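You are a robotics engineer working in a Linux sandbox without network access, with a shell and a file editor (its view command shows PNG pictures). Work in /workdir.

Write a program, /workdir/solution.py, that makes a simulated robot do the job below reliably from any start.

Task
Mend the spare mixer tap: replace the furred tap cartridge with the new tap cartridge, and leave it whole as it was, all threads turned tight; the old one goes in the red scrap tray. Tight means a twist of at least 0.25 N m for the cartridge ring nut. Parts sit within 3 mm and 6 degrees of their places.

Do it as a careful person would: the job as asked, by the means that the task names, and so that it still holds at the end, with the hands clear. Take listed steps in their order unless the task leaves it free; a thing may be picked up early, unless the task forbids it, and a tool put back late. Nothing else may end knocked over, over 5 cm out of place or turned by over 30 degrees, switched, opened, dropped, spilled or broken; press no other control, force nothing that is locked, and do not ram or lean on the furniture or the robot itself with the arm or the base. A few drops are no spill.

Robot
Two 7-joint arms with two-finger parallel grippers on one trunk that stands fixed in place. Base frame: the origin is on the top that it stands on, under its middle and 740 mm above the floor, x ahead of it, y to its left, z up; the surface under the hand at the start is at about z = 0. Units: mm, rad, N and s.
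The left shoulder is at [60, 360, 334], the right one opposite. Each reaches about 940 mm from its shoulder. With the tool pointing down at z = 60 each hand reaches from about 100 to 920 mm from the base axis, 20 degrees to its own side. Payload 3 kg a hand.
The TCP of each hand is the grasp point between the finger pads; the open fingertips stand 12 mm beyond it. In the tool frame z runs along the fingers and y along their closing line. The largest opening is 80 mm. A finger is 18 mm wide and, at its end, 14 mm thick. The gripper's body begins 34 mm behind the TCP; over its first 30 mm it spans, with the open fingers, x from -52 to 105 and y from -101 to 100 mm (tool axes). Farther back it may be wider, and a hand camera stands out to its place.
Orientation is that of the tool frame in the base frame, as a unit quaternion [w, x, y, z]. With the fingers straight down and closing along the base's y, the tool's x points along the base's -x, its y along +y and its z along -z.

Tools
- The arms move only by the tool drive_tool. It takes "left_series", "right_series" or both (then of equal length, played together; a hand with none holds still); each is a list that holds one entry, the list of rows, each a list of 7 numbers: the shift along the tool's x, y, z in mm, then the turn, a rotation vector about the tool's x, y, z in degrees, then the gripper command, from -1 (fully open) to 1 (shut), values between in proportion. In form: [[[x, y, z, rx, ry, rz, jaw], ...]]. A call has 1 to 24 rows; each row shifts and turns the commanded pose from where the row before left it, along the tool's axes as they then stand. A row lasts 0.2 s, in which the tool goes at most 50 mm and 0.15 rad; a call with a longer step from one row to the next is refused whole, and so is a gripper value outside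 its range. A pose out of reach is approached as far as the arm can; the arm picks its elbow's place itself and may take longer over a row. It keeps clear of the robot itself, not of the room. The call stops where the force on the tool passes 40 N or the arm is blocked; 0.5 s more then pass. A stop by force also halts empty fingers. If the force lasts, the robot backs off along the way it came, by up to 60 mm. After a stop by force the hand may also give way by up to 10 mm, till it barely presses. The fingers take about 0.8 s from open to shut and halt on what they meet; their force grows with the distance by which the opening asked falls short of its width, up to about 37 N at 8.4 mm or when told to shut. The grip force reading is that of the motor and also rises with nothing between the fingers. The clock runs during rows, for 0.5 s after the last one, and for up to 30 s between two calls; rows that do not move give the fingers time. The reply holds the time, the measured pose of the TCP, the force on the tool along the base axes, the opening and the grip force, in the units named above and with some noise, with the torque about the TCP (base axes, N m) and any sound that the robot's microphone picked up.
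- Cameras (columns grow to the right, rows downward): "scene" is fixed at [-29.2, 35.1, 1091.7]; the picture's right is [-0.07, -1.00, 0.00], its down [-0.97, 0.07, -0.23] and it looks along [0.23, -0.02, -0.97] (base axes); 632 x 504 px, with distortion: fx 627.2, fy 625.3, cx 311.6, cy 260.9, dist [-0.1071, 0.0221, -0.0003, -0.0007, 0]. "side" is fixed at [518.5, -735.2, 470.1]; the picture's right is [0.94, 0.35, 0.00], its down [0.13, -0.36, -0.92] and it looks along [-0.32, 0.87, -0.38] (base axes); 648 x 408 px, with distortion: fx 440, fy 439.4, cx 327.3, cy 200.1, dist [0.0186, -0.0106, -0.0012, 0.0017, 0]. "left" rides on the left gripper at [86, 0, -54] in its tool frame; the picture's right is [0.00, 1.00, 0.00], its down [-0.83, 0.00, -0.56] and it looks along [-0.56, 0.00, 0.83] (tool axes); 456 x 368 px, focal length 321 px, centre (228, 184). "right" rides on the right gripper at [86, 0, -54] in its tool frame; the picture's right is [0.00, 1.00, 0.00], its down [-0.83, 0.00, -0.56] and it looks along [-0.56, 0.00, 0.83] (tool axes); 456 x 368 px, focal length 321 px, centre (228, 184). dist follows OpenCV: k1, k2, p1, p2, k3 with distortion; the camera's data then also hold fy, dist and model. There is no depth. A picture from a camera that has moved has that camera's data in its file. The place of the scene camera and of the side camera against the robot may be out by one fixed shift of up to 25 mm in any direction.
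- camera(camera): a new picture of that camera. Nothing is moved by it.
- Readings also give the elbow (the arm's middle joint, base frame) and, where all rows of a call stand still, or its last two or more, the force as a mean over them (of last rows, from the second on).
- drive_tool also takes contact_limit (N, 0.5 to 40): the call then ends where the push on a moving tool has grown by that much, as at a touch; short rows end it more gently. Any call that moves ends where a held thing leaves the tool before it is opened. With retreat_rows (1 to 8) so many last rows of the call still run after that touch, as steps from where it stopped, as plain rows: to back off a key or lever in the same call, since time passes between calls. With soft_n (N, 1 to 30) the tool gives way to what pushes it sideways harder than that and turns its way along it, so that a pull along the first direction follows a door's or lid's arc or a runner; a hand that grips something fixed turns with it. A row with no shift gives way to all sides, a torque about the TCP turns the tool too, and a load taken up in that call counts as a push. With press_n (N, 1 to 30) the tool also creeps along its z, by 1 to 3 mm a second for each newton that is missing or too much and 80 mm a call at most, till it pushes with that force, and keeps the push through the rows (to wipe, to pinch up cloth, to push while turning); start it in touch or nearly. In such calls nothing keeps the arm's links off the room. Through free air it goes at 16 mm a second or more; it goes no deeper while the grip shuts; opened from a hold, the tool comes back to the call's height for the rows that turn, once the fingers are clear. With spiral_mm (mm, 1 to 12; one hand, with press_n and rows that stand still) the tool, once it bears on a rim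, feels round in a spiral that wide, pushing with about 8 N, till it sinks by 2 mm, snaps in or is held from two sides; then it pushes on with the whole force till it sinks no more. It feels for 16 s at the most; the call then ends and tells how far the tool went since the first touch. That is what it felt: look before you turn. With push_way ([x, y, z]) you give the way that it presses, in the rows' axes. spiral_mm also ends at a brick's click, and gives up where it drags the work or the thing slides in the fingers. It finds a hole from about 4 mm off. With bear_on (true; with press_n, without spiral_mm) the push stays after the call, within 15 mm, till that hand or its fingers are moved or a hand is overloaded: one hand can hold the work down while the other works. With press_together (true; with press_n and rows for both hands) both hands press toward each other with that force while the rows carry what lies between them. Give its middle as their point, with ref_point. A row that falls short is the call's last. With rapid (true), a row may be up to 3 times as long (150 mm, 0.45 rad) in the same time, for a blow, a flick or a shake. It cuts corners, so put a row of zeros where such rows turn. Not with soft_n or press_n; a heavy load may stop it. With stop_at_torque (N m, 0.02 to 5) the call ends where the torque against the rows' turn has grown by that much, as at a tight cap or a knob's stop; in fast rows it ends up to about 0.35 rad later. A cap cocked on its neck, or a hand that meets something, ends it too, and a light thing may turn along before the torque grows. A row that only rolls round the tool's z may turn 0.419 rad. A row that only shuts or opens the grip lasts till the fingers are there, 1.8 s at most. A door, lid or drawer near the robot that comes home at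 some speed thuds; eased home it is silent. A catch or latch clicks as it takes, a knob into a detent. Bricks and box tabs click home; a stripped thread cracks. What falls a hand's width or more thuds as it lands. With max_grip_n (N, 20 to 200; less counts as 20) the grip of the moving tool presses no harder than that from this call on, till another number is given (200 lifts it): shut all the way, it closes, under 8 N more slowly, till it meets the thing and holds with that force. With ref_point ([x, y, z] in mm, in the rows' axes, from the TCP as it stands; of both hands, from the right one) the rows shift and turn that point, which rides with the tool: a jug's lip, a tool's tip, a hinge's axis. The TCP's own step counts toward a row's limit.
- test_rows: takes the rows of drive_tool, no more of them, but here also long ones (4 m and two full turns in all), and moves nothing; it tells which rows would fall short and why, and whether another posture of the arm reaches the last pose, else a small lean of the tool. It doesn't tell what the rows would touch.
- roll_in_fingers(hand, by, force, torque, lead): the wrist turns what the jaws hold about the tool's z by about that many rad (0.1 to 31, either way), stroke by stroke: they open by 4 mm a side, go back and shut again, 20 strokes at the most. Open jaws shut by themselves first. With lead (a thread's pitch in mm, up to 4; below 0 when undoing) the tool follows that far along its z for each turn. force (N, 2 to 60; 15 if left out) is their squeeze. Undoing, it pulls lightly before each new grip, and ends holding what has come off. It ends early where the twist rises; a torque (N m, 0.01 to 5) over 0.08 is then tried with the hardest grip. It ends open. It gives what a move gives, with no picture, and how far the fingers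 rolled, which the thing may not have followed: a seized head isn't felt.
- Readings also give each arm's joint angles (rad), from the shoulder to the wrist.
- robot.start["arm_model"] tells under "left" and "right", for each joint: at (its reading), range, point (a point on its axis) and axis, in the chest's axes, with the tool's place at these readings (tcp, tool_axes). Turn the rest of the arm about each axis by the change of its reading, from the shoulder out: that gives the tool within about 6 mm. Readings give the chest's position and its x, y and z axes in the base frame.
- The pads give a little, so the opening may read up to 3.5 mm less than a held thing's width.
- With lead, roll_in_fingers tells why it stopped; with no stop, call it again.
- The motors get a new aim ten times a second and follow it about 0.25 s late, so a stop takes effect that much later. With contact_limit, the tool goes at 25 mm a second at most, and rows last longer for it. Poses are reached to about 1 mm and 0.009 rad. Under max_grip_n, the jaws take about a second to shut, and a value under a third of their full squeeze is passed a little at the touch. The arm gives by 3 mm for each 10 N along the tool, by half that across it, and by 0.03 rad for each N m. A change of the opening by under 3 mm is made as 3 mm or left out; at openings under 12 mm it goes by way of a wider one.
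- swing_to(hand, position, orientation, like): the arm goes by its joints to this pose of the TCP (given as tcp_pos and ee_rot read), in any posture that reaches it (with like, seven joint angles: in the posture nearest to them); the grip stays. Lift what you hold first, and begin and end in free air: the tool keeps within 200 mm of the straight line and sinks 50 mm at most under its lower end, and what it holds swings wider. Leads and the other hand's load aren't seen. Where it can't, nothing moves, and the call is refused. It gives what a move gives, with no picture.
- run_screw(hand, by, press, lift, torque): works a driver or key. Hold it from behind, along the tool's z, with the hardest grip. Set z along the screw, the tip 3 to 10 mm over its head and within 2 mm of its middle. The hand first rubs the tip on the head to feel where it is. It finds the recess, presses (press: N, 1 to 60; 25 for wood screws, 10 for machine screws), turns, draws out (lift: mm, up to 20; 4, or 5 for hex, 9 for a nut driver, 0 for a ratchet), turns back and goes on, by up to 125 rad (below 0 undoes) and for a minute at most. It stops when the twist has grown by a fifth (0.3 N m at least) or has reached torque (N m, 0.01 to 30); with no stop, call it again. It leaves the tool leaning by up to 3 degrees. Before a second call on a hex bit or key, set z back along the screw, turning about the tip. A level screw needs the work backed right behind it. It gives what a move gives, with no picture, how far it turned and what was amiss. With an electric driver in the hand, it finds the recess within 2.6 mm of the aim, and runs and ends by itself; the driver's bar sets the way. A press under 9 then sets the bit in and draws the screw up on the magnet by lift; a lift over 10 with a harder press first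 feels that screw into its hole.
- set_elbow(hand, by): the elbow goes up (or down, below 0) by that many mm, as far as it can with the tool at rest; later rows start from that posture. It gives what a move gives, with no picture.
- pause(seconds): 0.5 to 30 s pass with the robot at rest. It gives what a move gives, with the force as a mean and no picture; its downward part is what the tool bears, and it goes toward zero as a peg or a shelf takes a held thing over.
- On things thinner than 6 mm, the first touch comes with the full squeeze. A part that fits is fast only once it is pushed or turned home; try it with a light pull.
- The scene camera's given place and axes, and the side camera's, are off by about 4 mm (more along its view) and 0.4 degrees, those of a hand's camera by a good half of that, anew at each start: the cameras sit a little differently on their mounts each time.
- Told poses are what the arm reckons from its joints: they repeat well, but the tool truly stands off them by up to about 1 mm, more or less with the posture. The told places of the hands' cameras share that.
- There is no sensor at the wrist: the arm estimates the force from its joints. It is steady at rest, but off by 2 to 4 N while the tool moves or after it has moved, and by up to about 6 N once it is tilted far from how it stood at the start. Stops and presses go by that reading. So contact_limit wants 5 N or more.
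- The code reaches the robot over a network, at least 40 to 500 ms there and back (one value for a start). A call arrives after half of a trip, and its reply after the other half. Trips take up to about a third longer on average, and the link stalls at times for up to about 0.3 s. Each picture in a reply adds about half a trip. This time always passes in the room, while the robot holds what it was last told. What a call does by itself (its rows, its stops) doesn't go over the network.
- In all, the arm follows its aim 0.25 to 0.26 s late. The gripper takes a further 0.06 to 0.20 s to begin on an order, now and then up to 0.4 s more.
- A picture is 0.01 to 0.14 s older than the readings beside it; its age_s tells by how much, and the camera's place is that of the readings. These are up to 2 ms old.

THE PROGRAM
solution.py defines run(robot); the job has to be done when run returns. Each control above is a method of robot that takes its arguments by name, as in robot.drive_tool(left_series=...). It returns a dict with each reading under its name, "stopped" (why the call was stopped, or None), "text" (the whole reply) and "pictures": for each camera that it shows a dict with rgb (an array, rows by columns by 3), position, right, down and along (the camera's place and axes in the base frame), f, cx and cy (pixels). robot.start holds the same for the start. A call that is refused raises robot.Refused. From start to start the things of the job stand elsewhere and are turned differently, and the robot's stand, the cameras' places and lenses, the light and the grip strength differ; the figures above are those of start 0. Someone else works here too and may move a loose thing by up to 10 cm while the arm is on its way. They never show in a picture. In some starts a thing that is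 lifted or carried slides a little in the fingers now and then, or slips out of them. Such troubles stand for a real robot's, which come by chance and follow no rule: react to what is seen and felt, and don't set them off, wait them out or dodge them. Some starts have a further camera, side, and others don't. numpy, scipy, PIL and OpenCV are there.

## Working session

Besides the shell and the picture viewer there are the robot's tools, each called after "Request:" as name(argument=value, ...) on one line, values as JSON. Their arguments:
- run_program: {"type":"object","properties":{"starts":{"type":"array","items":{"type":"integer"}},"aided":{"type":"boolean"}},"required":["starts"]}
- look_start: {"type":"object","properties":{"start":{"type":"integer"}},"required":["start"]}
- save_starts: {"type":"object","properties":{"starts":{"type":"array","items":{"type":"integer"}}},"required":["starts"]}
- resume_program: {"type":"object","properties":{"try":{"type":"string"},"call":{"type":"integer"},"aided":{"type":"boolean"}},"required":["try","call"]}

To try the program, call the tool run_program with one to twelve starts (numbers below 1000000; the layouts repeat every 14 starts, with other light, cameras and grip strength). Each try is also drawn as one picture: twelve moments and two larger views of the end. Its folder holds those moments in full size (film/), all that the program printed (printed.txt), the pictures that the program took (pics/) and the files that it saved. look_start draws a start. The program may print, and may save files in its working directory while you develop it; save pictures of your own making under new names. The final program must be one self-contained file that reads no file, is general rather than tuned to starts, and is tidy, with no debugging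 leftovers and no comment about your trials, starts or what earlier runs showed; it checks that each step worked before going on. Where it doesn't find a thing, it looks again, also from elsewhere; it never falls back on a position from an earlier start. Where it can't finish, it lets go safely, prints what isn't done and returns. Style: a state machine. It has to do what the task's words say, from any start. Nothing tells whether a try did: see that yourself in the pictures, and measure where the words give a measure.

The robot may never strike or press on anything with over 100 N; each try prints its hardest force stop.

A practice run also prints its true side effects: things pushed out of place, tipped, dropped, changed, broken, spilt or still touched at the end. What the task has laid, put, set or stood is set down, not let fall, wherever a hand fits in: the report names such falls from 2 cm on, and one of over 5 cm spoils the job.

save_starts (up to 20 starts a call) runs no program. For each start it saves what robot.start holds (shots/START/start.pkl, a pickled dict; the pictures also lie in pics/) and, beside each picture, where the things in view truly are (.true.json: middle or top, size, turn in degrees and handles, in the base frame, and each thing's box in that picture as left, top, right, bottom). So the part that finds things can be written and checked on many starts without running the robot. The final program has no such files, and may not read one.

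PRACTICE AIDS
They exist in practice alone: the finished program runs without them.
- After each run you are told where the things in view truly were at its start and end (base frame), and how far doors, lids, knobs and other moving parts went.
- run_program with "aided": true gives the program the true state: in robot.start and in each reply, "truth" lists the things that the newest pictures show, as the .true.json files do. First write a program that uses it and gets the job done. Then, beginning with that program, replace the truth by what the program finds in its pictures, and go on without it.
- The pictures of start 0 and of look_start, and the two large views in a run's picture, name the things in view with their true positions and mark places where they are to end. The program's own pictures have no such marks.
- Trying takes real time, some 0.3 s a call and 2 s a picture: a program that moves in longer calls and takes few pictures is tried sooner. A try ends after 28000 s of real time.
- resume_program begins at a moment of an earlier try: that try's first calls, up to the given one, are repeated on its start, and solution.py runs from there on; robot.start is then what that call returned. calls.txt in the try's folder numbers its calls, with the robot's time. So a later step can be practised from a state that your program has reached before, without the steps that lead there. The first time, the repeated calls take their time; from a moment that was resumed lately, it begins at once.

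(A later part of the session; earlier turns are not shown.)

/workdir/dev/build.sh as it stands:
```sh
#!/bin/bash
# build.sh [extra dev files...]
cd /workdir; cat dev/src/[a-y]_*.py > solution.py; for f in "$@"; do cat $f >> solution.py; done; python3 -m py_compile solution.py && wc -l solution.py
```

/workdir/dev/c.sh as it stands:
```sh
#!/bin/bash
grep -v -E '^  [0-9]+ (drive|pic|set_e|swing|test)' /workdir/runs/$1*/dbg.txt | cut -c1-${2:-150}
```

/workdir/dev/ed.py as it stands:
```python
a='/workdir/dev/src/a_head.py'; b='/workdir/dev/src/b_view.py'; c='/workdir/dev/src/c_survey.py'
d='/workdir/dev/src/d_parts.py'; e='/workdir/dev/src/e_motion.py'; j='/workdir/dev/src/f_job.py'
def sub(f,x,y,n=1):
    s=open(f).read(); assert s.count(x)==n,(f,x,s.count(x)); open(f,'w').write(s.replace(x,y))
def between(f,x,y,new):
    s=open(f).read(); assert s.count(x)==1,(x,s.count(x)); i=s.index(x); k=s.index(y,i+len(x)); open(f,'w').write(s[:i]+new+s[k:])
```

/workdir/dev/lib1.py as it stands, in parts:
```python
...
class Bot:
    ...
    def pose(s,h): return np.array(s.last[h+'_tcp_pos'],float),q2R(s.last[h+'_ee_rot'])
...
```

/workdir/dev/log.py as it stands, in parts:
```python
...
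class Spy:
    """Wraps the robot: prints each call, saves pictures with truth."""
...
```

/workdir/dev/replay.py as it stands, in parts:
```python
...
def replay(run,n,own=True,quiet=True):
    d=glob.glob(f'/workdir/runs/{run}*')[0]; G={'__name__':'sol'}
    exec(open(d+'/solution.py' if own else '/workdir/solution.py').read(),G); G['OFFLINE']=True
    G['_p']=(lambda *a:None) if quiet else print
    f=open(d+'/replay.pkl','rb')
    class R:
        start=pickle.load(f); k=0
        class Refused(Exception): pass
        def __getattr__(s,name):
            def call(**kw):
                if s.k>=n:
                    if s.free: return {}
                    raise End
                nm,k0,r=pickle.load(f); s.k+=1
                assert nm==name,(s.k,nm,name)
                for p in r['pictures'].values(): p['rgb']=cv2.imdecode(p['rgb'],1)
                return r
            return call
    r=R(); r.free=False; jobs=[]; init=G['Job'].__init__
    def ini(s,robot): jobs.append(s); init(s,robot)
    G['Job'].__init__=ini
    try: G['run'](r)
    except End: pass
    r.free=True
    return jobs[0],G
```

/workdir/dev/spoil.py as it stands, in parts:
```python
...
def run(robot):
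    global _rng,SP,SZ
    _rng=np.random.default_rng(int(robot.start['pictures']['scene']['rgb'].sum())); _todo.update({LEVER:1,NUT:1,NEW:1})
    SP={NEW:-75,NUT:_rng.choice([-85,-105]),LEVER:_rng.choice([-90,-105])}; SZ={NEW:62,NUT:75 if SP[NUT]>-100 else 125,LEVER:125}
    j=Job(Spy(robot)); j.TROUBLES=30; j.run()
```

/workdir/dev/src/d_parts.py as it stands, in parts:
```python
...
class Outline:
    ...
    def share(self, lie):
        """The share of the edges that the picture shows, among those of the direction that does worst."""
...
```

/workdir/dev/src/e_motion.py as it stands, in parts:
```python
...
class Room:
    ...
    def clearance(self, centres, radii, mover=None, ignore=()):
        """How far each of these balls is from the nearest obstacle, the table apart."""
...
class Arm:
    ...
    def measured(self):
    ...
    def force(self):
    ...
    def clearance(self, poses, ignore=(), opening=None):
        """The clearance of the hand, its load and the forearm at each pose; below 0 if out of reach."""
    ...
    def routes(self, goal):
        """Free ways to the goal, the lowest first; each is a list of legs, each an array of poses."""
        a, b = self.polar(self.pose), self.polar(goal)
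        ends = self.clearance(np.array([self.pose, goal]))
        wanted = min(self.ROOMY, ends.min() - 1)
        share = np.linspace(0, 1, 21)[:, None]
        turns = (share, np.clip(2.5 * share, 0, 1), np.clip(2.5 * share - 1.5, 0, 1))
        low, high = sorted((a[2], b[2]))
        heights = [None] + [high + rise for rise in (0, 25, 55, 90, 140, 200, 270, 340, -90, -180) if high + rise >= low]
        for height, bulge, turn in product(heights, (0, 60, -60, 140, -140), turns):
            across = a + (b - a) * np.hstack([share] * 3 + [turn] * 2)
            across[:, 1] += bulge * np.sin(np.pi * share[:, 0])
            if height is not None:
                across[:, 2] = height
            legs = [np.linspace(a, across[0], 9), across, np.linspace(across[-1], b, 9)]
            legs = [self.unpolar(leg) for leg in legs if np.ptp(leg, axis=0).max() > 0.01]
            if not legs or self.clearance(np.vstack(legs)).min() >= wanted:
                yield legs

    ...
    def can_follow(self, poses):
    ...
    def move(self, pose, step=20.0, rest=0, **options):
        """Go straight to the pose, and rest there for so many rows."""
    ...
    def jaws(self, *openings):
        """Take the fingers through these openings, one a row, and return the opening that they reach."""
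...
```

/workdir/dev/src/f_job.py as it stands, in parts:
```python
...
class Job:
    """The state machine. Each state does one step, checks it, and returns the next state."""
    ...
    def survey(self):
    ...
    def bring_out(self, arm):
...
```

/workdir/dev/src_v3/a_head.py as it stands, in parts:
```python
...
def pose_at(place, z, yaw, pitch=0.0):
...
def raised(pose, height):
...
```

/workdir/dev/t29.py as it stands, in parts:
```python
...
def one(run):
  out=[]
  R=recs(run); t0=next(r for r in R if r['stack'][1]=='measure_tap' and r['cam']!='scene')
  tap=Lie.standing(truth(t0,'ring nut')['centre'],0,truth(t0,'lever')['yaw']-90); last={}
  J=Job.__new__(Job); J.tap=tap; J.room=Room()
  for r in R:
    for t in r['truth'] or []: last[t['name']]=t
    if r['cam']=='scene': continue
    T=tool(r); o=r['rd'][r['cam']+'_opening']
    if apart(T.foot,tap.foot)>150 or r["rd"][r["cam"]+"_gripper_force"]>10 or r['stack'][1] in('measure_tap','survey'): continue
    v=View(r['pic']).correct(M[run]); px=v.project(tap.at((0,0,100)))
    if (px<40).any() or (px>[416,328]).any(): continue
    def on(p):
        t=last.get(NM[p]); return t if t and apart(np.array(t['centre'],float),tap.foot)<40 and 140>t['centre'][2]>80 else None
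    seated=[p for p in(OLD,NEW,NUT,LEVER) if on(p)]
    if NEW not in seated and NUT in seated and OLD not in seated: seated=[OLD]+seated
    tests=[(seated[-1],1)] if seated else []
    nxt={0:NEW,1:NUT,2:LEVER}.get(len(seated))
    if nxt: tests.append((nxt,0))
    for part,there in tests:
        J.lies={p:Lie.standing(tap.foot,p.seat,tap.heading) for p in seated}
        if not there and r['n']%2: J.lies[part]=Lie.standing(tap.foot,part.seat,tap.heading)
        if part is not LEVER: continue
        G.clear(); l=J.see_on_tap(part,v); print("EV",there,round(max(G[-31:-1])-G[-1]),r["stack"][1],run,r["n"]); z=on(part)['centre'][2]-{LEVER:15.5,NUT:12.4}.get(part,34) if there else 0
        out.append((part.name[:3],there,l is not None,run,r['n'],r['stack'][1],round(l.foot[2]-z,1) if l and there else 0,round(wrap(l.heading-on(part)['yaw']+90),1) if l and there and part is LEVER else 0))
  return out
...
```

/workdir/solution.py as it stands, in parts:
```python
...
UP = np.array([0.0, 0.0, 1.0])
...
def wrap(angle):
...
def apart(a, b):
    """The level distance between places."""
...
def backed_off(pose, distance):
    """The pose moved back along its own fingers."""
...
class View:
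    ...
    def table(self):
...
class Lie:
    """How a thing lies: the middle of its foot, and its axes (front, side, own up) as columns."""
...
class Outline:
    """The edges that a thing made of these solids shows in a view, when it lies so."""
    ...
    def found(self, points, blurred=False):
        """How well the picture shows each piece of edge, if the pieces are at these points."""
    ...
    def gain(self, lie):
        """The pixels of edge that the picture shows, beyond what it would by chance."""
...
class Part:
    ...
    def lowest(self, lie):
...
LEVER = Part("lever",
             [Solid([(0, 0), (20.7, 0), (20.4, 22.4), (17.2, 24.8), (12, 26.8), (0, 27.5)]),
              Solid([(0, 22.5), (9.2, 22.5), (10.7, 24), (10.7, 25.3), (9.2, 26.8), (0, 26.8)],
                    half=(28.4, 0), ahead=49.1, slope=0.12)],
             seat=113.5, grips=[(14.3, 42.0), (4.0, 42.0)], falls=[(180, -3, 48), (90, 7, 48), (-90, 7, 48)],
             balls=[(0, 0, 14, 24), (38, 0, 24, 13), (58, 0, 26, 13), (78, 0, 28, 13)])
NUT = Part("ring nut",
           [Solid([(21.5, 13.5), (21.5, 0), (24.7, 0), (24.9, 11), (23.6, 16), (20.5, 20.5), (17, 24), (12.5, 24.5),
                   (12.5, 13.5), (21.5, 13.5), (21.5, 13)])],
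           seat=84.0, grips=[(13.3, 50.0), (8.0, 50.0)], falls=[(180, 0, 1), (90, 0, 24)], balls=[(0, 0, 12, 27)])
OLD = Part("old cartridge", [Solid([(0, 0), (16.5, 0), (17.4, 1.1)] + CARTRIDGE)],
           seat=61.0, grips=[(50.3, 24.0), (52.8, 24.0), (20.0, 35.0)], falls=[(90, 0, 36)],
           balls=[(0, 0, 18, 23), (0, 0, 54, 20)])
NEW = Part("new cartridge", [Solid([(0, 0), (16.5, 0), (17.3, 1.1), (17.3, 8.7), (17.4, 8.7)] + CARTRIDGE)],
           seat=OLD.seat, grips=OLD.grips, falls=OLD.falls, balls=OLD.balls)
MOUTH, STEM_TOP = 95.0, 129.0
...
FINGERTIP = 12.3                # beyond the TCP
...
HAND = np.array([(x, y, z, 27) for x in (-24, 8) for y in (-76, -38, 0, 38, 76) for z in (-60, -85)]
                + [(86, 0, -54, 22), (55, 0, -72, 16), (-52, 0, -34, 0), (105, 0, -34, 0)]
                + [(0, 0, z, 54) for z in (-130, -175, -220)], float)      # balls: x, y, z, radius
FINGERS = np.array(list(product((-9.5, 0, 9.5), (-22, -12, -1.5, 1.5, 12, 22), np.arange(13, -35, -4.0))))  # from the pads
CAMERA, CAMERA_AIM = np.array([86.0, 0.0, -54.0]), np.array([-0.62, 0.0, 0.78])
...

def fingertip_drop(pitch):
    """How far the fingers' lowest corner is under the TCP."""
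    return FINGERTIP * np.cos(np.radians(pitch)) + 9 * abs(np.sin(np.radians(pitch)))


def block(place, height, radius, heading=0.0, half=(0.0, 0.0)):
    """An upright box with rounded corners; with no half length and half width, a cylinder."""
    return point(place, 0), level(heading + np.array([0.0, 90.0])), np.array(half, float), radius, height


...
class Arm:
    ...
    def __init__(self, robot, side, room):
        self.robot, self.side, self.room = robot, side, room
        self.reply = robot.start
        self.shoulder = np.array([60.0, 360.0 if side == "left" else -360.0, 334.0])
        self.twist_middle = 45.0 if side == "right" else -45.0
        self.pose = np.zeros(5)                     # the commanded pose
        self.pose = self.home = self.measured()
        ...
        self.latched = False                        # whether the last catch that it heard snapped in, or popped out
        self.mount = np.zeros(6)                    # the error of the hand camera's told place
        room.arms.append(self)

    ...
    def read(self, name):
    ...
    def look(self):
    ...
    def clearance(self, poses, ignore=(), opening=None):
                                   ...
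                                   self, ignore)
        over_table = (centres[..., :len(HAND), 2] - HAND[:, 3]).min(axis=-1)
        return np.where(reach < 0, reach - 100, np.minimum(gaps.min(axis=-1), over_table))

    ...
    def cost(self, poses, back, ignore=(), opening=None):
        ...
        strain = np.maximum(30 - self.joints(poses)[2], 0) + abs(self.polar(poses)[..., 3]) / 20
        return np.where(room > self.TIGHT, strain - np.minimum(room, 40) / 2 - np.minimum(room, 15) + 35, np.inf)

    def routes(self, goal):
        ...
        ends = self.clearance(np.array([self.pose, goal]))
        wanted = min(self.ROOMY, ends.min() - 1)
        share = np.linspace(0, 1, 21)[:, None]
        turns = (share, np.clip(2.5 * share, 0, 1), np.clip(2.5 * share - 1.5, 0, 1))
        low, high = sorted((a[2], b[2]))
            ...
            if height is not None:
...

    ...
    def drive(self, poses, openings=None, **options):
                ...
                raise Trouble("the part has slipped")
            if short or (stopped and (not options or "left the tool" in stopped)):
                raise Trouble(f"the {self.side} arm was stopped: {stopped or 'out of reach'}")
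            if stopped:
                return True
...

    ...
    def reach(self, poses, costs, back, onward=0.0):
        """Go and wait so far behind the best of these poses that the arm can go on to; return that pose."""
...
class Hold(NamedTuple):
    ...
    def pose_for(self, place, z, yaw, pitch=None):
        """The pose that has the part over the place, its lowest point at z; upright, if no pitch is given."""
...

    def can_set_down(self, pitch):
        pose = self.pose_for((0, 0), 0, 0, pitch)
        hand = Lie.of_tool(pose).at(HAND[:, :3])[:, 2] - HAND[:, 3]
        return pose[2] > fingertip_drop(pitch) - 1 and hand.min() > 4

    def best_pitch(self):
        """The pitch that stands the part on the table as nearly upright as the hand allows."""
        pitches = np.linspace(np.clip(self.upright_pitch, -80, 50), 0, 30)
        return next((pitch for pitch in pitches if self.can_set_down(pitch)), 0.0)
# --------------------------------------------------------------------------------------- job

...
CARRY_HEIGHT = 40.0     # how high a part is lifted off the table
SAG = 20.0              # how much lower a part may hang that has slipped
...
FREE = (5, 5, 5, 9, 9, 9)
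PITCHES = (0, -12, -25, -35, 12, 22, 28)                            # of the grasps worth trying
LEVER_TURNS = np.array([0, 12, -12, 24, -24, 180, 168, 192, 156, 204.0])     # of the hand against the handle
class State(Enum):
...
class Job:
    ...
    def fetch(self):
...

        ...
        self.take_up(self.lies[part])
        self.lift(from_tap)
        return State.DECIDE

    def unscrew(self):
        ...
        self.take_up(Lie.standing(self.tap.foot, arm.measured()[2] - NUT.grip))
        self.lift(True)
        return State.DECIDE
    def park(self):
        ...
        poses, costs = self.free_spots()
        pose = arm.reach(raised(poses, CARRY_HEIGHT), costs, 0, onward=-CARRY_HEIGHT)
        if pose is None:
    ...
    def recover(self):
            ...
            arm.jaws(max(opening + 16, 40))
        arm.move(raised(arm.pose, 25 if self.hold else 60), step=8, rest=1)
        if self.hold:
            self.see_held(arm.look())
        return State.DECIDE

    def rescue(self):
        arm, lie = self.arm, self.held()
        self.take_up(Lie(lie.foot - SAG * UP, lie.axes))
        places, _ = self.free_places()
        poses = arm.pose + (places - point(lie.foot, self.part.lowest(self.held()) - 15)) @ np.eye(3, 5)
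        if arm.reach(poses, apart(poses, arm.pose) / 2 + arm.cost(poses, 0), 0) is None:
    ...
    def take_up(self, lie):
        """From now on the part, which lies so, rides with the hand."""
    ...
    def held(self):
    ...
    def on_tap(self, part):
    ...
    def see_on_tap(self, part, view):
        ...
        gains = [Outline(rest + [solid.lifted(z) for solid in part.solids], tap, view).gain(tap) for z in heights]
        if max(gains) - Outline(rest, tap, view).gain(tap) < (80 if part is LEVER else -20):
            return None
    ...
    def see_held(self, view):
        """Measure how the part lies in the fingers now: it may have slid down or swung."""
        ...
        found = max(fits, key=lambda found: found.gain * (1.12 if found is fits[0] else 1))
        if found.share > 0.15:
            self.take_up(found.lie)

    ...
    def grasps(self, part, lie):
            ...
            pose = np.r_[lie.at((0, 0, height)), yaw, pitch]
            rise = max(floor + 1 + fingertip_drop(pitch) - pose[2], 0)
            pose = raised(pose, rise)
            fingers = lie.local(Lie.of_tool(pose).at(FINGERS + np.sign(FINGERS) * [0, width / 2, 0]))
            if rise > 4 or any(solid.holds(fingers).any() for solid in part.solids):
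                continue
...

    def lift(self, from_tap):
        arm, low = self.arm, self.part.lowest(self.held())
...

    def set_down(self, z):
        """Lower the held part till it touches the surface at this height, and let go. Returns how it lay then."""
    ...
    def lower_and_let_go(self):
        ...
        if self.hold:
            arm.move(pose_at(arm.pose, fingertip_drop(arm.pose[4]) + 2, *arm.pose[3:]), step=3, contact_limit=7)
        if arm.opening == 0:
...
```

```bash
cd /workdir/dev; ./c.sh 042_start44 130 | grep -v -E 'window|lever turns|guesses|DECIDE' | awk 'NR>8' | head -90
```

```text
    76 confirm  lever [191.9 100.5  24.6] h-142 t175 share 0.25
76 t123 UNSCREW ring nut right
    159 see_held  [ 0.1 -0.5 14.4] up -0.2 share 0.04
   SPOIL ring nut [332. -82.  75.  90. -85.]
166 t284 SEARCH ring nut right
    175 confirm  ring nut [333.5 -63.2  24.5] h-178 t180 share 0.52
175 t297 FETCH old cartridge right
    181 see_on_tap  [209.3 290.1  60.5] -269.9 share 0.51
    181 see_again True old cartridge [209.2 290.2  61. ] h-270 t0 share 0.51
    185 see_held  [-2.5  0.  52.3] up -1.6 share 0.36
185 t315 SCRAP old cartridge right
    191 see_held  [-2.2 -0.  52.5] up -1.5 share 0.48
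    196 shows_in_tray True  share 0.48
196 t332 FETCH new cartridge right
    203 see_again True new cartridge [334.1 303.    0. ] h-0 t0 share 0.52
    206 see_again False new cartridge [334.1 303.    0. ] h-0 t0 share 0.02
207 t350 SEARCH new cartridge right
    215 see_on_tap  [209.8 289.6  59. ] -269.9 share 0.45
    221 see_on_tap  none share 0.46
    221 confirm   share 0.46
    227 confirm  new cartridge [361.1 370.    0. ] h-1 t0 share 0.49
227 t381 FETCH new cartridge right
    231 see_again True new cartridge [361.4 370.4   0. ] h-1 t0 share 0.59
    234 see_again True new cartridge [361.8 369.9   0. ] h-1 t0 share 0.58
    238 see_held  [ 9.6 -0.1 50. ] up 11.9 share 0.54
   SPOIL new cartridge [140. -22.  62.  60. -75.]
244 t413 SEARCH new cartridge right
    252 confirm  new cartridge [119.8 -56.2  17.3] h-221 t90 share 0.56
252 t423 FETCH new cartridge right
    257 see_again True new cartridge [120.  -55.9  17.3] h-221 t90 share 0.56
    260 see_again True new cartridge [120.  -56.1  17.3] h-221 t90 share 0.64
    264 see_held  [43.3 -0.3 30.9] up 54.9 share 0.37
264 t442 MOUNT new cartridge right
264 t442 PARK new cartridge right
    268 see_held  [44.1 -1.1 30.3] up 55.0 share 0.31
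269 t456 RECOVER new cartridge right
    272 see_held  [43.7 -1.9 30.8] up 54.0 share 0.32
272 t459 MOUNT new cartridge right
272 t459 PARK new cartridge right
    281 see_held  [44.5 -0.9 30.4] up 54.9 share 0.32
286 t477 SEARCH new cartridge right
    294 confirm  new cartridge [340.2  86.6   0. ] h-2 t0 share 0.51
294 t488 FETCH new cartridge right
    298 see_again True new cartridge [340.9  86.6   0. ] h-3 t0 share 0.59
    300 see_again True new cartridge [340.4  86.2   0. ] h-3 t0 share 0.61
    306 see_held  [-0.2 -0.3 50.5] up -0.1 share 0.51
306 t505 MOUNT new cartridge right
    311 see_held  [-1.1  0.  51.4] up 0.4 share 0.30
    325 see_on_tap  [209.7 290.1  61. ] -269.9 share 0.50
    325 check_seat True  share 0.50
325 t534 FETCH ring nut right
    330 see_again True ring nut [333.3 -62.9  24.5] h-177 t180 share 0.35
    332 see_again True ring nut [333.8 -63.2  24.5] h-175 t180 share 0.32
    338 see_held  [-3.5  0.2 -6.3] up -157.6 share -0.14
338 t554 MOUNT ring nut right
338 t554 PARK ring nut right
    342 see_held  [-3.5 -0.3 -6.8] up -157.6 share 0.19
348 t575 SEARCH ring nut right
    356 confirm  ring nut [341.1  26.6  24.5] h-180 t180 share 0.45
356 t585 FETCH ring nut right
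    361 see_again True ring nut [340.6  26.4  24.5] h-180 t180 share 0.48
    364 see_again True ring nut [340.   25.8  24.5] h-178 t180 share 0.28
    368 see_held  [-3.  -0.  -6.8] up -158.2 share -0.02
368 t606 MOUNT ring nut right
368 t606 PARK ring nut right
    371 see_held  [-3.   0.1 -7.7] up -158.2 share 0.19
375 t623 SEARCH ring nut right
    384 confirm  ring nut [299.3   5.5  24.5] h-181 t180 share 0.47
384 t634 FETCH ring nut right
    389 see_again True ring nut [299.3   6.   24.5] h-179 t180 share 0.36
    392 see_again True ring nut [300.1   5.1  24.5] h-179 t180 share 0.31
    396 see_held  [-3.6 -0.1 -7. ] up -158.0 share -0.03
396 t651 MOUNT ring nut right
396 t651 PARK ring nut right
    399 see_held  [-6.4  0.8 -5.8] up -158.0 share 0.17
403 t667 SEARCH ring nut right
    411 confirm  ring nut [333.6  35.7  24.5] h-178 t180 share 0.42
411 t676 FETCH ring nut right
    417 see_again True ring nut [333.6  35.9  24.5] h-179 t180 share 0.46
    421 see_again True ring nut [332.5  34.9  24.5] h-177 t180 share 0.30
    427 see_held  [-3.1  0.2 -6.4] up -158.0 share -0.10
427 t702 MOUNT ring nut right
427 t702 PARK ring nut right
    431 see_held  [-12.6  -0.    0.5] up -158.0 share 0.20
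435 t719 SEARCH ring nut right
    444 confirm  ring nut [300.    7.3  24.5] h-180 t180 share 0.46
444 t730 FETCH ring nut right
    450 see_again True ring nut [300.    7.7  24.5] h-179 t180 share 0.35
    453 see_again True ring nut [300.3   7.1  24.5] h-176 t180 share 0.36
    458 see_held  [-3.4 -0.4 -6.5] up -158.0 share -0.14
```

```bash
cd /workdir/dev; for s in 42 43 44 48; do echo == $s; grep -E 'SPOIL|confirm [ a-z]* \[' ../runs/042_start$s/dbg.txt | sed -E 's/ +/ /g; s/ share.*//; s/\[.*\] h-?[0-9]+//; s/confirm //' | tr '\n' ';' | cut -c1-900; echo; done
```

```text
== 42
 SPOIL lever [ 368. 74. 125. 150. -105.]; 72 lever  t177; 145 ring nut  t180; SPOIL new cartridge [284. -22. 62. 60. -75.]; 197 new cartridge  t90; 276 ring nut  t180; 312 ring nut  t180; 345 ring nut  t180; 379 ring nut  t180; 405 ring nut  t180; 432 ring nut  t180; 459 ring nut  t180; 486 ring nut  t180; 513 ring nut  t180; 542 ring nut  t180; 568 ring nut  t180; 596 ring nut  t180; 623 ring nut  t180; 651 ring nut  t180; 677 ring nut  t180; 707 ring nut  t180;

== 43
 SPOIL lever [296. 578. 125. 0. -90.]; 101 lever  t177; 218 ring nut  t0; SPOIL ring nut [536. 446. 75. 90. -85.]; 242 ring nut  t180; 322 ring nut  t180; 351 ring nut  t180;

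== 44
 SPOIL lever [344. 86. 125. 150. -90.]; 76 lever  t175; SPOIL ring nut [332. -82. 75. 90. -85.]; 175 ring nut  t180; 227 new cartridge  t0; SPOIL new cartridge [140. -22. 62. 60. -75.]; 252 new cartridge  t90; 294 new cartridge  t0; 356 ring nut  t180; 384 ring nut  t180; 411 ring nut  t180; 444 ring nut  t180; 475 ring nut  t180; 503 ring nut  t180; 530 ring nut  t180; 558 ring nut  t180; 585 ring nut  t180; 614 ring nut  t180; 640 ring nut  t180; 667 ring nut  t180; 692 ring nut  t180; 721 ring nut  t180; 750 ring nut  t180; 776 ring nut  t180;

== 48
 SPOIL lever [ 428. -298. 125. 330. -90.]; 76 lever  t177; SPOIL ring nut [ 416. -274. 75. 330. -85.]; 154 ring nut  t180; SPOIL new cartridge [ 272. -118. 62. 60. -75.]; 204 new cartridge  t90; 230 new cartridge  t0; 291 ring nut  t180; 323 ring nut  t180; 354 ring nut  t180; 396 ring nut  t180; 428 ring nut  t180; 457 ring nut  t180; 487 ring nut  t180; 529 ring nut  t180; 557 ring nut  t180; 585 ring nut  t180; 613 ring nut  t180; 642 ring nut  t180; 708 ring nut  t180; 769 ring nut  t180; 830 ring nut  t180; 890 ring nut  t180; 949 ring nut  t180;
```

```bash
cd /workdir/dev; cat > x4.py <<'E'

def run(robot):
    j=Job(Spy(robot)); j.survey(); arm=j.bring_out(j.arms[0]); arm.jaws(50)
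    for pitch,place,yaw in [(-45,(300,-60),90),(-55,(300,-60),90),(-65,(300,-60),90),(-75,(300,-60),90),(-85,(300,-60),90),(-92,(300,-60),90),(25,(380,60),20),(32,(380,60),20),(40,(380,60),20),(50,(380,60),20)]:
        if pitch<0: place,yaw=(330,-10),-85
        p=pose_at(place,110,yaw,pitch)
        if not (arm.can_follow([p]) if abs(pitch-arm.pose[4])<20 else False):
            arm.move(raised(arm.pose,max(0,250-arm.pose[2]))); arm.move(raised(p,140))
        arm.move(p)
        try:
            arm.move(raised(p,-40),step=5,contact_limit=7)
            arm.move(raised(p,-105),step=2,contact_limit=7); print(pitch,arm.measured(),arm.force(),arm.reply['stopped'] and 'touch')
        except Trouble as t: print(pitch,t,arm.measured())
        if pitch in(-75,40): j.robot.camera(camera='scene')
        arm.move(p)
E
./build.sh dev/log.py dev/dbg.py dev/x4.py
```

```text
1870 solution.py
```

Request:
run_program(starts=[42], aided=true)

```text
start 42: the program ran to its end; ended at 175 s after 78 calls; force stops 0; side effects: none; picture: runs/043_start42/film.png
truly, at the start (base frame, mm): new tap cartridge middle [171.0, -4.0, 34.0], turned -99.0 degrees; cartridge ring nut middle [260.0, 240.0, 96.0], turned -180.0 degrees; mixer lever middle [260.0, 274.0, 129.0], turned -180.0 degrees; scrap dish top [255.0, -260.0, 4.0], turned -90.0 degrees; leaflet middle [572.0, 45.0, 133.0], turned -94.0 degrees; hobby tool box lid middle [684.0, 590.0, 167.0], turned to -0.0 degrees (shut 0.0, open 105.0); third socket switch middle [809.0, -305.0, 287.0], turned to -7.0 degrees (shut -7.0, open 7.0); fourth socket switch middle [809.0, -335.0, 287.0], turned to 7.0 degrees (shut -7.0, open 7.0); hobby tool box middle [685.0, 590.0, 62.0], turned -90.0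 degrees
truly, at the end (base frame, mm): new tap cartridge middle [171.0, -4.0, 34.0], turned -99.0 degrees; cartridge ring nut middle [260.0, 240.0, 96.0], turned -180.0 degrees; mixer lever middle [260.0, 274.0, 129.0], turned -180.0 degrees; scrap dish top [255.0, -260.0, 4.0], turned -90.0 degrees; leaflet middle [572.0, 45.0, 133.0], turned -94.0 degrees; red scrap tray middle [255.0, -260.0, 13.0], turned -90.0 degrees
truly, parts that move: hobby tool box lid turns from 0 (shut) to 105 (open) degrees: -0 at the start, -0 to -0 on the way, -0 at the end; third socket switch turns from -7 (shut) to 7 (open) degrees: -7 at the start, -7 to -7 on the way, -7 at the end; fourth socket switch turns from -7 (shut) to 7 (open) degrees: 7 at the start, 7 to 7 on the way, 7 at the end
-45 [330.4 -10.   15.  -85.1 -44.9] [-0.5  1.5  4.5] touch
-55 [329.9 -10.8  16.4 -85.  -54.7] [0.1 4.1 2.1] touch
-65 [329.9 -10.7  28.  -85.  -65. ] [0.7 2.4 4.7] touch
-75 [329.8  -9.2  38.7 -85.  -75.4] [2.7 3.8 0.7] touch
-85 [330.   -9.5  47.6 -85.1 -84.8] [3.  2.9 0. ] touch
-92 [329.9 -10.6  54.9 -84.8 -92. ] [4.9 4.5 0.6] touch
25 [381.   60.1  14.9  20.1  25.1] [ 0.8 -0.8  2. ] touch
32 [381.6  60.1  15.1  19.9  31.8] [-1.  -0.9  1.9] touch
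40 [378.9  59.5  22.5  20.   39.2] [ 0.1 -1.   3.9] touch
50 [380.4  60.   43.4  20.1  51. ] [ 0.4 -1.7  2.3] touch
```

```bash
cd /workdir/dev; for s in 42 44 48; do grep -B4 'out of reach, appr' ../runs/042_start$s/dbg.txt | grep -E 'out of reach|set_e|test' | cut -c1-75,100-220; done | head -30; grep -B12 -A4 -m1 'force on the tool passed' ../runs/042_start42/dbg.txt | cut -c1-170
```

```text
  295 drive r t477 [203.5  72.4  32.4] 120.3 -52.4 F[ 0.2 -6.5 -0.2] Mz0.16ht hand out of reach, approached as far as the arm can: row 1 (row 1: the arm would meet the robot's body; short by
  329 drive r t528 [206.   70.4  30.8] 119.9 -52.2 F[-0.3 -5.4  0.7] Mz0.2 t hand out of reach, approached as far as the arm can: row 1 (row 1: the arm would meet the robot's body; short by
  267 set_e r t453 [325.7  62.1  95.3] -0.1 44.6 F[ 0.5 -0.2 -0.9] Mz-0.11 ht hand out of reach, approached as far as the arm can: row 1']
  269 drive r t456 [326.2  62.1  65. ] -0.1 44.6 F[1.  1.2 0.1] Mz0.04 o22.and out of reach, approached as far as the arm can: row 9 (row 9: the arm would meet the robot's body; short by
  275 test short ["row 11 (row 11: the arm would meet the robot's body; shod; another posture of the arm reaches the last pose)"]
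  276 test short ["row 11 (row 11: the arm would meet the robot's body; shod; another posture of the arm reaches the last pose)"]
  277 test short ["row 11 (row 11: the arm would meet the robot's body; shod; another posture of the arm reaches the last pose)"]
  280 set_e r t467 [349.9  87.8  95.5] -0.0 45.2 F[ 0.8  0.8 -0.3] Mz-0.25 ht hand out of reach, approached as far as the arm can: row 1']
  293 test short ["row 11 (row 11: the arm would meet the robot's body; shod; another posture of the arm reaches the last pose)"]
  294 test short ['row 4 (row 4: joint 7 at its end (1 is at the shoulder);44 rad; another posture of the arm reaches the last pose)']
  297 set_e r t500 [192.4 -80.8 103.2] -15.1 21.7 F[-0.2  0.4  0.6] Mz0.08  hand out of reach, approached as far as the arm can: row 1']
  356 test short ['row 9, 10, 11 (row 9: joint 7 at its end (1 is at the sh and 0.122 rad; another posture of the arm reaches the last pose)']
  358 drive r t593 [193.5 -66.1 102.7] 4.3 18.9 F[-0.9 -0.5 -2.1] Mz0.14 o8and out of reach, approached as far as the arm can: row 20 (row 20: the arm would meet the robot's body; short 
  361 drive r t596 [193.2 -66.  105.1] 4.5 18.9 F[-0.9 -0.8 -0.8] Mz0.02 o8and out of reach, approached as far as the arm can: row 1 (row 1: the arm would meet the robot's body; short by
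  461 set_e r t755 [185.1 -82.8 103.3] -15.2 21.8 F[-0.8  0.   0.1] Mz-0.02t hand out of reach, approached as far as the arm can: row 1']
  489 test short ['row 9, 10, 11 (row 9: joint 3, 7 at its end (1 is at the mm and 0.105 rad; another posture of the arm reaches the last pose)
  490 test short ['row 4, 5, 6, 7, 8, 9, 10, 11 (row 4: joint 3, 7 at its e); short by 3.0 mm and 0.367 rad; another posture of the arm reaches
  491 test short ['row 10, 11 (row 10: joint 3, 7 at its end (1 is at the sm and 0.367 rad; another posture of the arm reaches the last pose)']
  492 test short ["row 10 (row 10: the arm would meet the robot's body; shorad; another posture of the arm reaches the last pose)"]
  494 drive r t805 [253.7 -24.7 104.3] -17.2 21.5 F[-1.6 -2.2  0.4] Mz0.13  hand out of reach, approached as far as the arm can: row 22 (row 22: the arm would meet the robot's body; short 
  501 set_e r t814 [194.5 -64.1 103. ] -14.8 21.6 F[ 1.1 -0.4 -0.7] Mz0.1 ohand out of reach, approached as far as the arm can: row 1']
  687 test short ['row 11 (row 11: joint 1, 2 at its end (1 is at the shoulnd 0.0 rad; another posture of the arm reaches the last pose)']
  688 test short ['row 10, 11 (row 10: joint 1, 2 at its end (1 is at the sm and 0.157 rad; another posture of the arm reaches the last pose)']
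  689 test short ['row 11 (row 11: joint 1, 2 at its end (1 is at the shoulnd 0.0 rad; another posture of the arm reaches the last pose)']
  692 set_e r t1072 [250.7 -42.8  64.5] 40.2 -52.6 F[0.8 0.5 1.9] Mz0.04 o4 hand out of reach, approached as far as the arm can: row 1']
  750 test short ['row 11 (row 11: joint 1, 2 at its end (1 is at the shoulnd 0.0 rad; another posture of the arm reaches the last pose)']
  751 test short ['row 9, 10, 11 (row 9: joint 1, 2 at its end (1 is at the mm and 0.087 rad; another posture of the arm reaches the last pose)
  752 test short ['row 11 (row 11: joint 1, 2 at its end (1 is at the shoulnd 0.0 rad; another posture of the arm reaches the last pose)']
  755 set_e r t1128 [250.8 -43.9  65.6] 40.1 -52.5 F[1.5 1.4 0.2] Mz-0.03 ot hand out of reach, approached as far as the arm can: row 1']
  810 test short ['row 11 (row 11: joint 1, 2 at its end (1 is at the shoulnd 0.0 rad; another posture of the arm reaches the last pose)']
  146 drive r t246 [178.9 117.7 105.1] 30.1 -0.2 F[ 0.4 -3.7  2.1] Mz0.02 o49.9 g0 q3 0.2  
  148 drive r t248 [261.4 240.4 177.6] 75.3 -0.1 F[-1.4 -1.9  0.4] Mz-0.1 o49.9 g0 q3 0.3  
  149 drive r t249 [260.8 239.8 176. ] 74.7 -0.0 F[-0.5 -2.  -0.7] Mz-0.11 o49.9 g0 q3 0.3  
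  150 pic right ['see_again', 'g'] new ta [171, -4, 34] -99 0 | cartri [197, 131, 13] 176 180 | mixer  [351, 133, 13] 167 177 | furred [260, 240, 95] 180 0
    150 see_on_tap  [260.9 240.   61. ] -270.0 share 0.53
    150 see_again True old cartridge [261.  239.8  61. ] h-270 t0 share 0.53
  151 drive r t253 [261.1 239.6 110.8] 74.7 -0.1 F[-0.  -2.3  1.7] Mz-0.1 o49.9 g0 q3 0.3  
  152 drive r t256 [260.4 239.8 110.9] 74.6 -0.0 F[-0.7 -1.7  2.1] Mz-0.12 o22.6 g42 q3 0.3  
  153 drive r t258 [260.3 239.4 135.6] 74.6 0.3 F[-0.4 -1.8  0. ] Mz-0.13 o9.0 g44 q3 0.3 stopped in row 8 (right hand): the held thing left the tool; 
153 t258 RECOVER old cartridge right
  154 drive r t259 [260.3 239.4 135.6] 74.6 0.3 F[-0.2 -1.8  0.1] Mz-0.15 o9.0 g44 q3 0.3  
154 t259 RESCUE old cartridge right
  156 drive r t260 [264.1 242.8 132.2] 75.4 -0.8 F[-1.3 -3.   1.2] Mz0.0 o9.0 g44 q3 0.3 stopped in row 3 (right hand): the force on the tool passed  ['stops so far: 1, t
156 t260 RECOVER old cartridge right
  157 drive r t261 [264.1 242.8 132.2] 75.4 -0.8 F[-1.3 -2.8  0.9] Mz0.02 o9.0 g44 q3 0.3  ['stops so far: 1, the hardest at 56 N']
  158 drive r t263 [265.2 242.9 160.4] 75.4 -0.8 F[ 0.8 -1.8 -0.1] Mz-0.07 o9.0 g44 q3 0.3  ['stops so far: 1, the hardest at 56 N']
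  159 pic right ['recover', 'g'] new ta [171, -4, 34] -99 0 | cartri [197, 131, 13] 176 180 | mixer  [351, 133, 13] 167 177 | furred [264, 241, 132] 180 4
```

```bash
cd /workdir/dev; cat > /tmp/e5.py <<'E'
from ed import *
sub(e,'''[(86, 0, -54, 22), (55, 0, -72, 16), (-52, 0, -34, 0), (105, 0, -34, 0)]''','''[(86, 0, -54, 22), (55, 0, -72, 16), (-46, 0, -48, 8)]''')
between(e,'''def fingertip_drop(pitch):''','''def block(''','''def hang(corners, pitch):
    """How far the lowest of these corners of the hand is under the TCP."""
    pitch = np.radians(pitch)
    return (np.stack([np.sin(pitch), np.cos(pitch)], axis=-1) @ corners.T).max(axis=-1)


def least_height(pitch):
    """How low over a level surface the TCP may go."""
    return max(hang(TIP_CORNERS, pitch), hang(BODY_CORNERS, pitch) + 3.5)


''')
sub(e,'''FINGERS = np.array(''','''TIP_CORNERS = np.array([(-9, FINGERTIP), (9, FINGERTIP)])               # x, z
BODY_CORNERS = np.array([(-52, -44.5), (96, -49), (-52, -130)])
FINGERS = np.array(''')
sub(e,'''        over_table = (centres[..., :len(HAND), 2] - HAND[:, 3]).min(axis=-1)
''','''        over_table = poses[..., 2] - hang(BODY_CORNERS, poses[..., 4])
''')
between(e,'''    def can_set_down(self, pitch):''','''        return next((pitch for pitch in pitches''','''    def can_set_down(self, pitch):
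        return self.pose_for((0, 0), 0, 0, pitch)[2] > least_height(pitch) - 1

    def best_pitch(self):
        """The pitch for setting the part down: so that it comes to stand, or else so that it lies on its side."""
        pitches = np.linspace(np.clip(self.upright_pitch, -85, 50), 0, 43)
''')
sub(e,'''        return next((pitch for pitch in pitches if self.can_set_down(pitch)), 0.0)
''','''        tilts = abs(pitches - self.upright_pitch)
        return next((pitch for pitch in pitches[(tilts < 40) | (tilts > 87)] if self.can_set_down(pitch)), 0.0)
''')
sub(e,'''        self.mount = np.zeros(6) ''','''        self.barred = []                            # poses at which it has fallen short or met something
        self.mount = np.zeros(6) ''')
sub(e,'''        return np.where(room > self.TIGHT, strain''','''        for pose in self.barred:
            strain += 50 * (apart(poses, pose) + abs(wrap(poses[..., 3:] - pose[3:])).sum(axis=-1) < 70)
        return np.where(room > self.TIGHT, strain''')
sub(e,'''            if short or (stopped and (not options or "left the tool" in stopped)):
''','''            if short or (stopped and (not options or "left the tool" in stopped)):
                self.barred.append(batch[-1])
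''')
sub(j,'PITCHES = (0, -12, -25, -35, 12, 22, 28)   ','PITCHES = (0, -12, -25, -35, -50, 12, 22, 30, 36)')
sub(j,'rise = max(floor + 1 + fingertip_drop(pitch) - pose[2], 0)','rise = max(floor + 1 + least_height(pitch) - pose[2], 0)')
sub(j,'if rise > 4 or any(','if rise > 6 or any(')
sub(j,'fingertip_drop(arm.pose[4]) + 2','least_height(arm.pose[4]) + 2')
sub(j,'''        if max(gains) - Outline(rest, tap, view).gain(tap) < (80 if part is LEVER else -20):''','''        if max(gains) - Outline(rest, tap, view).gain(tap) < (-20 if part is NUT else 60):''')
sub(j,'''        if found.share > 0.15:
            self.take_up''','''        if found.share > (0.15 if abs(self.hold.upright_pitch) < 30 else 0.28):
            self.take_up''')
sub(j,'''        self.take_up(Lie(lie.foot - SAG * UP, lie.axes))
''','''        self.take_up(Lie(lie.foot - SAG * UP, lie.axes))
        self.get_clear()
''')
between(j,'''    def lift(self, from_tap):''','''    def set_down(''','''    def get_clear(self):
        """Draw the held part off the tap, or lift it off the table."""
        arm, lie = self.arm, self.held()
        low = self.part.lowest(lie)
        if apart(lie.foot, self.tap.foot) < 20 and low > 30:
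            top = STEM_TOP if self.on_tap(OLD) or self.on_tap(NEW) else MOUTH
            arm.move(raised(arm.pose, max(top + 18 - low, 5)), step=4, rest=1)
        elif low < CARRY_HEIGHT:
            arm.move(backed_off(arm.pose, (CARRY_HEIGHT - low) / max(np.cos(np.radians(arm.pose[4])), 0.6)), step=10, rest=1)

    def lift(self):
        self.get_clear()
        self.see_held(self.arm.look())

''')
sub(j,'self.lift(from_tap)','self.lift()'); sub(j,'self.lift(True)','self.lift()')
sub(j,'''        arm.move(raised(arm.pose, 25 if self.hold else 60), step=8, rest=1)
        if self.hold:
            self.see_held(arm.look())
        return State.DECIDE''','''            arm.move(backed_off(arm.pose, 30), step=8)
            arm.move(raised(arm.pose, np.clip(200 - arm.pose[2], 0, 40)), step=8, rest=1)
        else:
            self.lift()
        return State.DECIDE''')
sub(j,'pose = arm.reach(raised(poses, CARRY_HEIGHT), costs, 0, onward=-CARRY_HEIGHT)','pose = arm.reach(raised(poses, CARRY_HEIGHT), costs, 0, onward=-CARRY_HEIGHT - 4)')
E
PYTHONPATH=. python3 /tmp/e5.py; grep -n "fingertip_drop" src/*.py; cat > t30.py <<'E'
from replay import *
G0={}
import numpy as np
J,G=replay('042_start44',20)
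# hook routes on a fresh replay
import replay as R
src=open(glob.glob('/workdir/runs/042_start44*')[0]+'/solution.py').read()
src=src.replace("        wanted = min(self.ROOMY, ends.min() - 1)\n","        wanted = min(self.ROOMY, ends.min() - 1)\n        if wanted<9: print(self.robot.n,ends.round(),len(self.load),end=' | ')\n")
os.makedirs('/workdir/runs/tmp_x',exist_ok=True); open('/workdir/runs/tmp_x/solution.py','w').write(src)
os.system('cp /workdir/runs/042_start44/replay.pkl /workdir/runs/tmp_x/')
J,G=replay('tmp_x',330); os.system('rm -r /workdir/runs/tmp_x')
E
python3 t30.py; sed -i 's/if part is not LEVER: continue/if part not in(OLD,NEW): continue/' t29.py;  OMP_NUM_THREADS=1 python3 t29.py | grep EV | sort -k2,2n -k3,3n > /tmp/o.txt; grep 'EV 0' /tmp/o.txt | tail -4; grep 'EV 1' /tmp/o.txt | head -7
```

```text
28 [18.  9.] 0 | 31 [ 9. 19.] 0 | 37 [19. 10.] 0 | 40 [10. 16.] 0 | 43 [16.  9.] 0 | 57 [ 9. 19.] 0 | 64 [ 6. 29.] 4 | Looking for the lever.
159 [-2. 26.] 1 | Looking for the ring nut.
185 [ 7. 18.] 2 | Looking for the new cartridge.
Looking for the new cartridge.
park: the right arm was stopped: out of reach
Looking for the new cartridge.
EV 1 -18 look_at 039_start51 329
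EV 1 115 look_at 039_start51 272
EV 1 116 look_at 039_start51 222
EV 1 124 look_at 039_start51 293
EV 1 133 look_at 039_start51 245
EV 1 142 look_at 039_start51 181
EV 1 217 check_seat 038_start39 185
```

```bash
cd /workdir/dev; cat > /tmp/e6.py <<'E'
from ed import *
sub(e,'''            if not legs or self.clearance(np.vstack(legs)).min() >= wanted:
                yield legs''','''            way = np.vstack([goal, *legs])
            away = np.minimum(*(np.linalg.norm((way - end)[:, :3], axis=1) for end in (self.pose, goal)))
            if (self.clearance(way) >= np.maximum(wanted, np.minimum(away / 8 - 8, 7))).all():
                yield legs''')
sub('spoil.py','j.TROUBLES=30; j.run()','j.TROUBLES=12; j.STEPS=110; j.run()')
E
PYTHONPATH=. python3 /tmp/e6.py; ./build.sh dev/log.py dev/dbg.py dev/spoil.py
```

```text
1896 solution.py
```

Request:
run_program(starts=[43,48], aided=true)

```text
start 43: the program ran to its end; ended at 700 s after 383 calls; force stops 0; side effects: none; picture: runs/044_start43/film.png
truly, at the start (base frame, mm): new tap cartridge middle [250.0, 476.0, 34.0], turned -90.0 degrees; cartridge ring nut middle [354.0, 339.0, 96.0], turned 135.0 degrees; mixer lever middle [377.0, 363.0, 129.0], turned 135.0 degrees; furred tap cartridge middle [354.0, 339.0, 95.0], turned 135.0 degrees; scrap dish top [162.0, 190.0, 4.0], turned 37.0 degrees; leaflet middle [380.0, 26.0, 133.0], turned -134.0 degrees
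truly, at the end (base frame, mm): 
truly, parts that move: third socket switch turns from -7 (shut) to 7 (open) degrees: -7 at the start, -7 to -7 on the way, -7 at the end; fourth socket switch turns from -7 (shut) to 7 (open) degrees: 7 at the start, 7 to 7 on the way, 7 at the end; hobby tool box lid turns from 0 (shut) to 105 (open) degrees: -0 at the start, -0 to -0 on the way, -0 at the end
Looking for the lever.
Looking for the ring nut.
fetch: the part has slipped
Looking for the new cartridge.
Looking for the new cartridge.
Looking for the ring nut.
Looking for the ring nut.
Looking for the ring nut.
park: the left arm was stopped: stopped in row 12 (left hand): the arm was blocked; the commanded pose is now the measured one
Giving up: there is no room for the ring nut.
Not done: the ring nut is not fitted; the lever is not fitted

start 48: the program ran to its end; ended at 780 s after 689 calls; force stops 0; side effects: none; picture: runs/044_start48/film.png
truly, at the start (base frame, mm): new tap cartridge middle [193.0, -54.0, 34.0], turned -52.0 degrees; cartridge ring nut middle [260.0, 140.0, 96.0], turned -180.0 degrees; mixer lever middle [260.0, 174.0, 129.0], turned -180.0 degrees; scrap dish top [255.0, -360.0, 4.0], turned -90.0 degrees; fourth socket switch middle [809.0, -435.0, 287.0], turned to 7.0 degrees (shut -7.0, open 7.0); leaflet middle [564.0, 37.0, 133.0], turned -98.0 degrees; hobby tool box lid middle [684.0, 490.0, 167.0], turned to -0.0 degrees (shut 0.0, open 105.0)
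truly, at the end (base frame, mm): 
truly, parts that move: fourth socket switch turns from -7 (shut) to 7 (open) degrees: 7 at the start, 7 to 7 on the way, 7 at the end; hobby tool box lid turns from 0 (shut) to 105 (open) degrees: -0 at the start, -0 to -0 on the way, -0 at the end; third socket switch turns from -7 (shut) to 7 (open) degrees: -7 at the start, -7 to -7 on the way, -7 at the end
Looking for the lever.
Looking for the ring nut.
Looking for the new cartridge.
Looking for the ring nut.
Looking for the ring nut.
Looking for the ring nut.
Looking for the ring nut.
Looking for the ring nut.
Looking for the ring nut.
Giving up: there is no room for the ring nut.
Not done: the ring nut is not fitted; the lever is not fitted
```

```bash
cd /workdir/dev; cat > s.sh <<'E'
#!/bin/bash
# s.sh RUN : one-line story of each try
for d in /workdir/runs/$1*; do echo == $(basename $d); grep -E 'SPOIL|DROPPED|confirm [ a-z]* \[|GIVE_UP|RESCUE|make_room True|see_held.* up -?([3-9][0-9]|1[0-9][0-9])\.' $d/dbg.txt | sed -E 's/ +/ /g; s/ share.*//; s/\[.*\] h-?[0-9]+//; s/confirm //; s/see_held.*up/up/; s/(SPOIL|DROPPED) ([a-z ]*) \[.*/\1 \2/; s/ cartridge//; s/ring //' | tr '\n' ';' | cut -c1-${2:-800}; echo; done
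E
chmod +x s.sh; ./s.sh 044
```

```text
== 044_start43
 SPOIL lever; 76 lever  t90; SPOIL nut; 148 nut  t180;184 t298 RESCUE new left; 200 new  t0; SPOIL new; 226 new  t90; 239 up -68.1; 243 up -67.2; 285 up -150.1; 290 up -150.1; 303 nut  t180; 315 up -149.8; 318 up -149.8; 330 nut  t180; 344 up -167.9; 348 up -167.9; 360 nut  t180; 370 up -150.2; 374 up -150.2;374 t660 GIVE_UP nut left;

== 044_start48
 SPOIL lever; 75 lever  t177; SPOIL nut; 152 nut  t180; SPOIL new; 199 new  t90; 213 up 55.4; 217 up 54.8; 270 nut  t180; 288 nut  t180; 300 up -149.9; 306 up -149.9; 314 make_room True ; 321 nut  t180; 334 up -150.0; 338 up -150.0; 353 nut  t180; 365 up -150.2; 368 up -150.2; 376 make_room True ; 384 nut  t180; 399 up -150.5; 403 up -150.5; 411 make_room True ; 420 nut  t180; 436 up -149.8;536 t729 GIVE_UP nut right;
```

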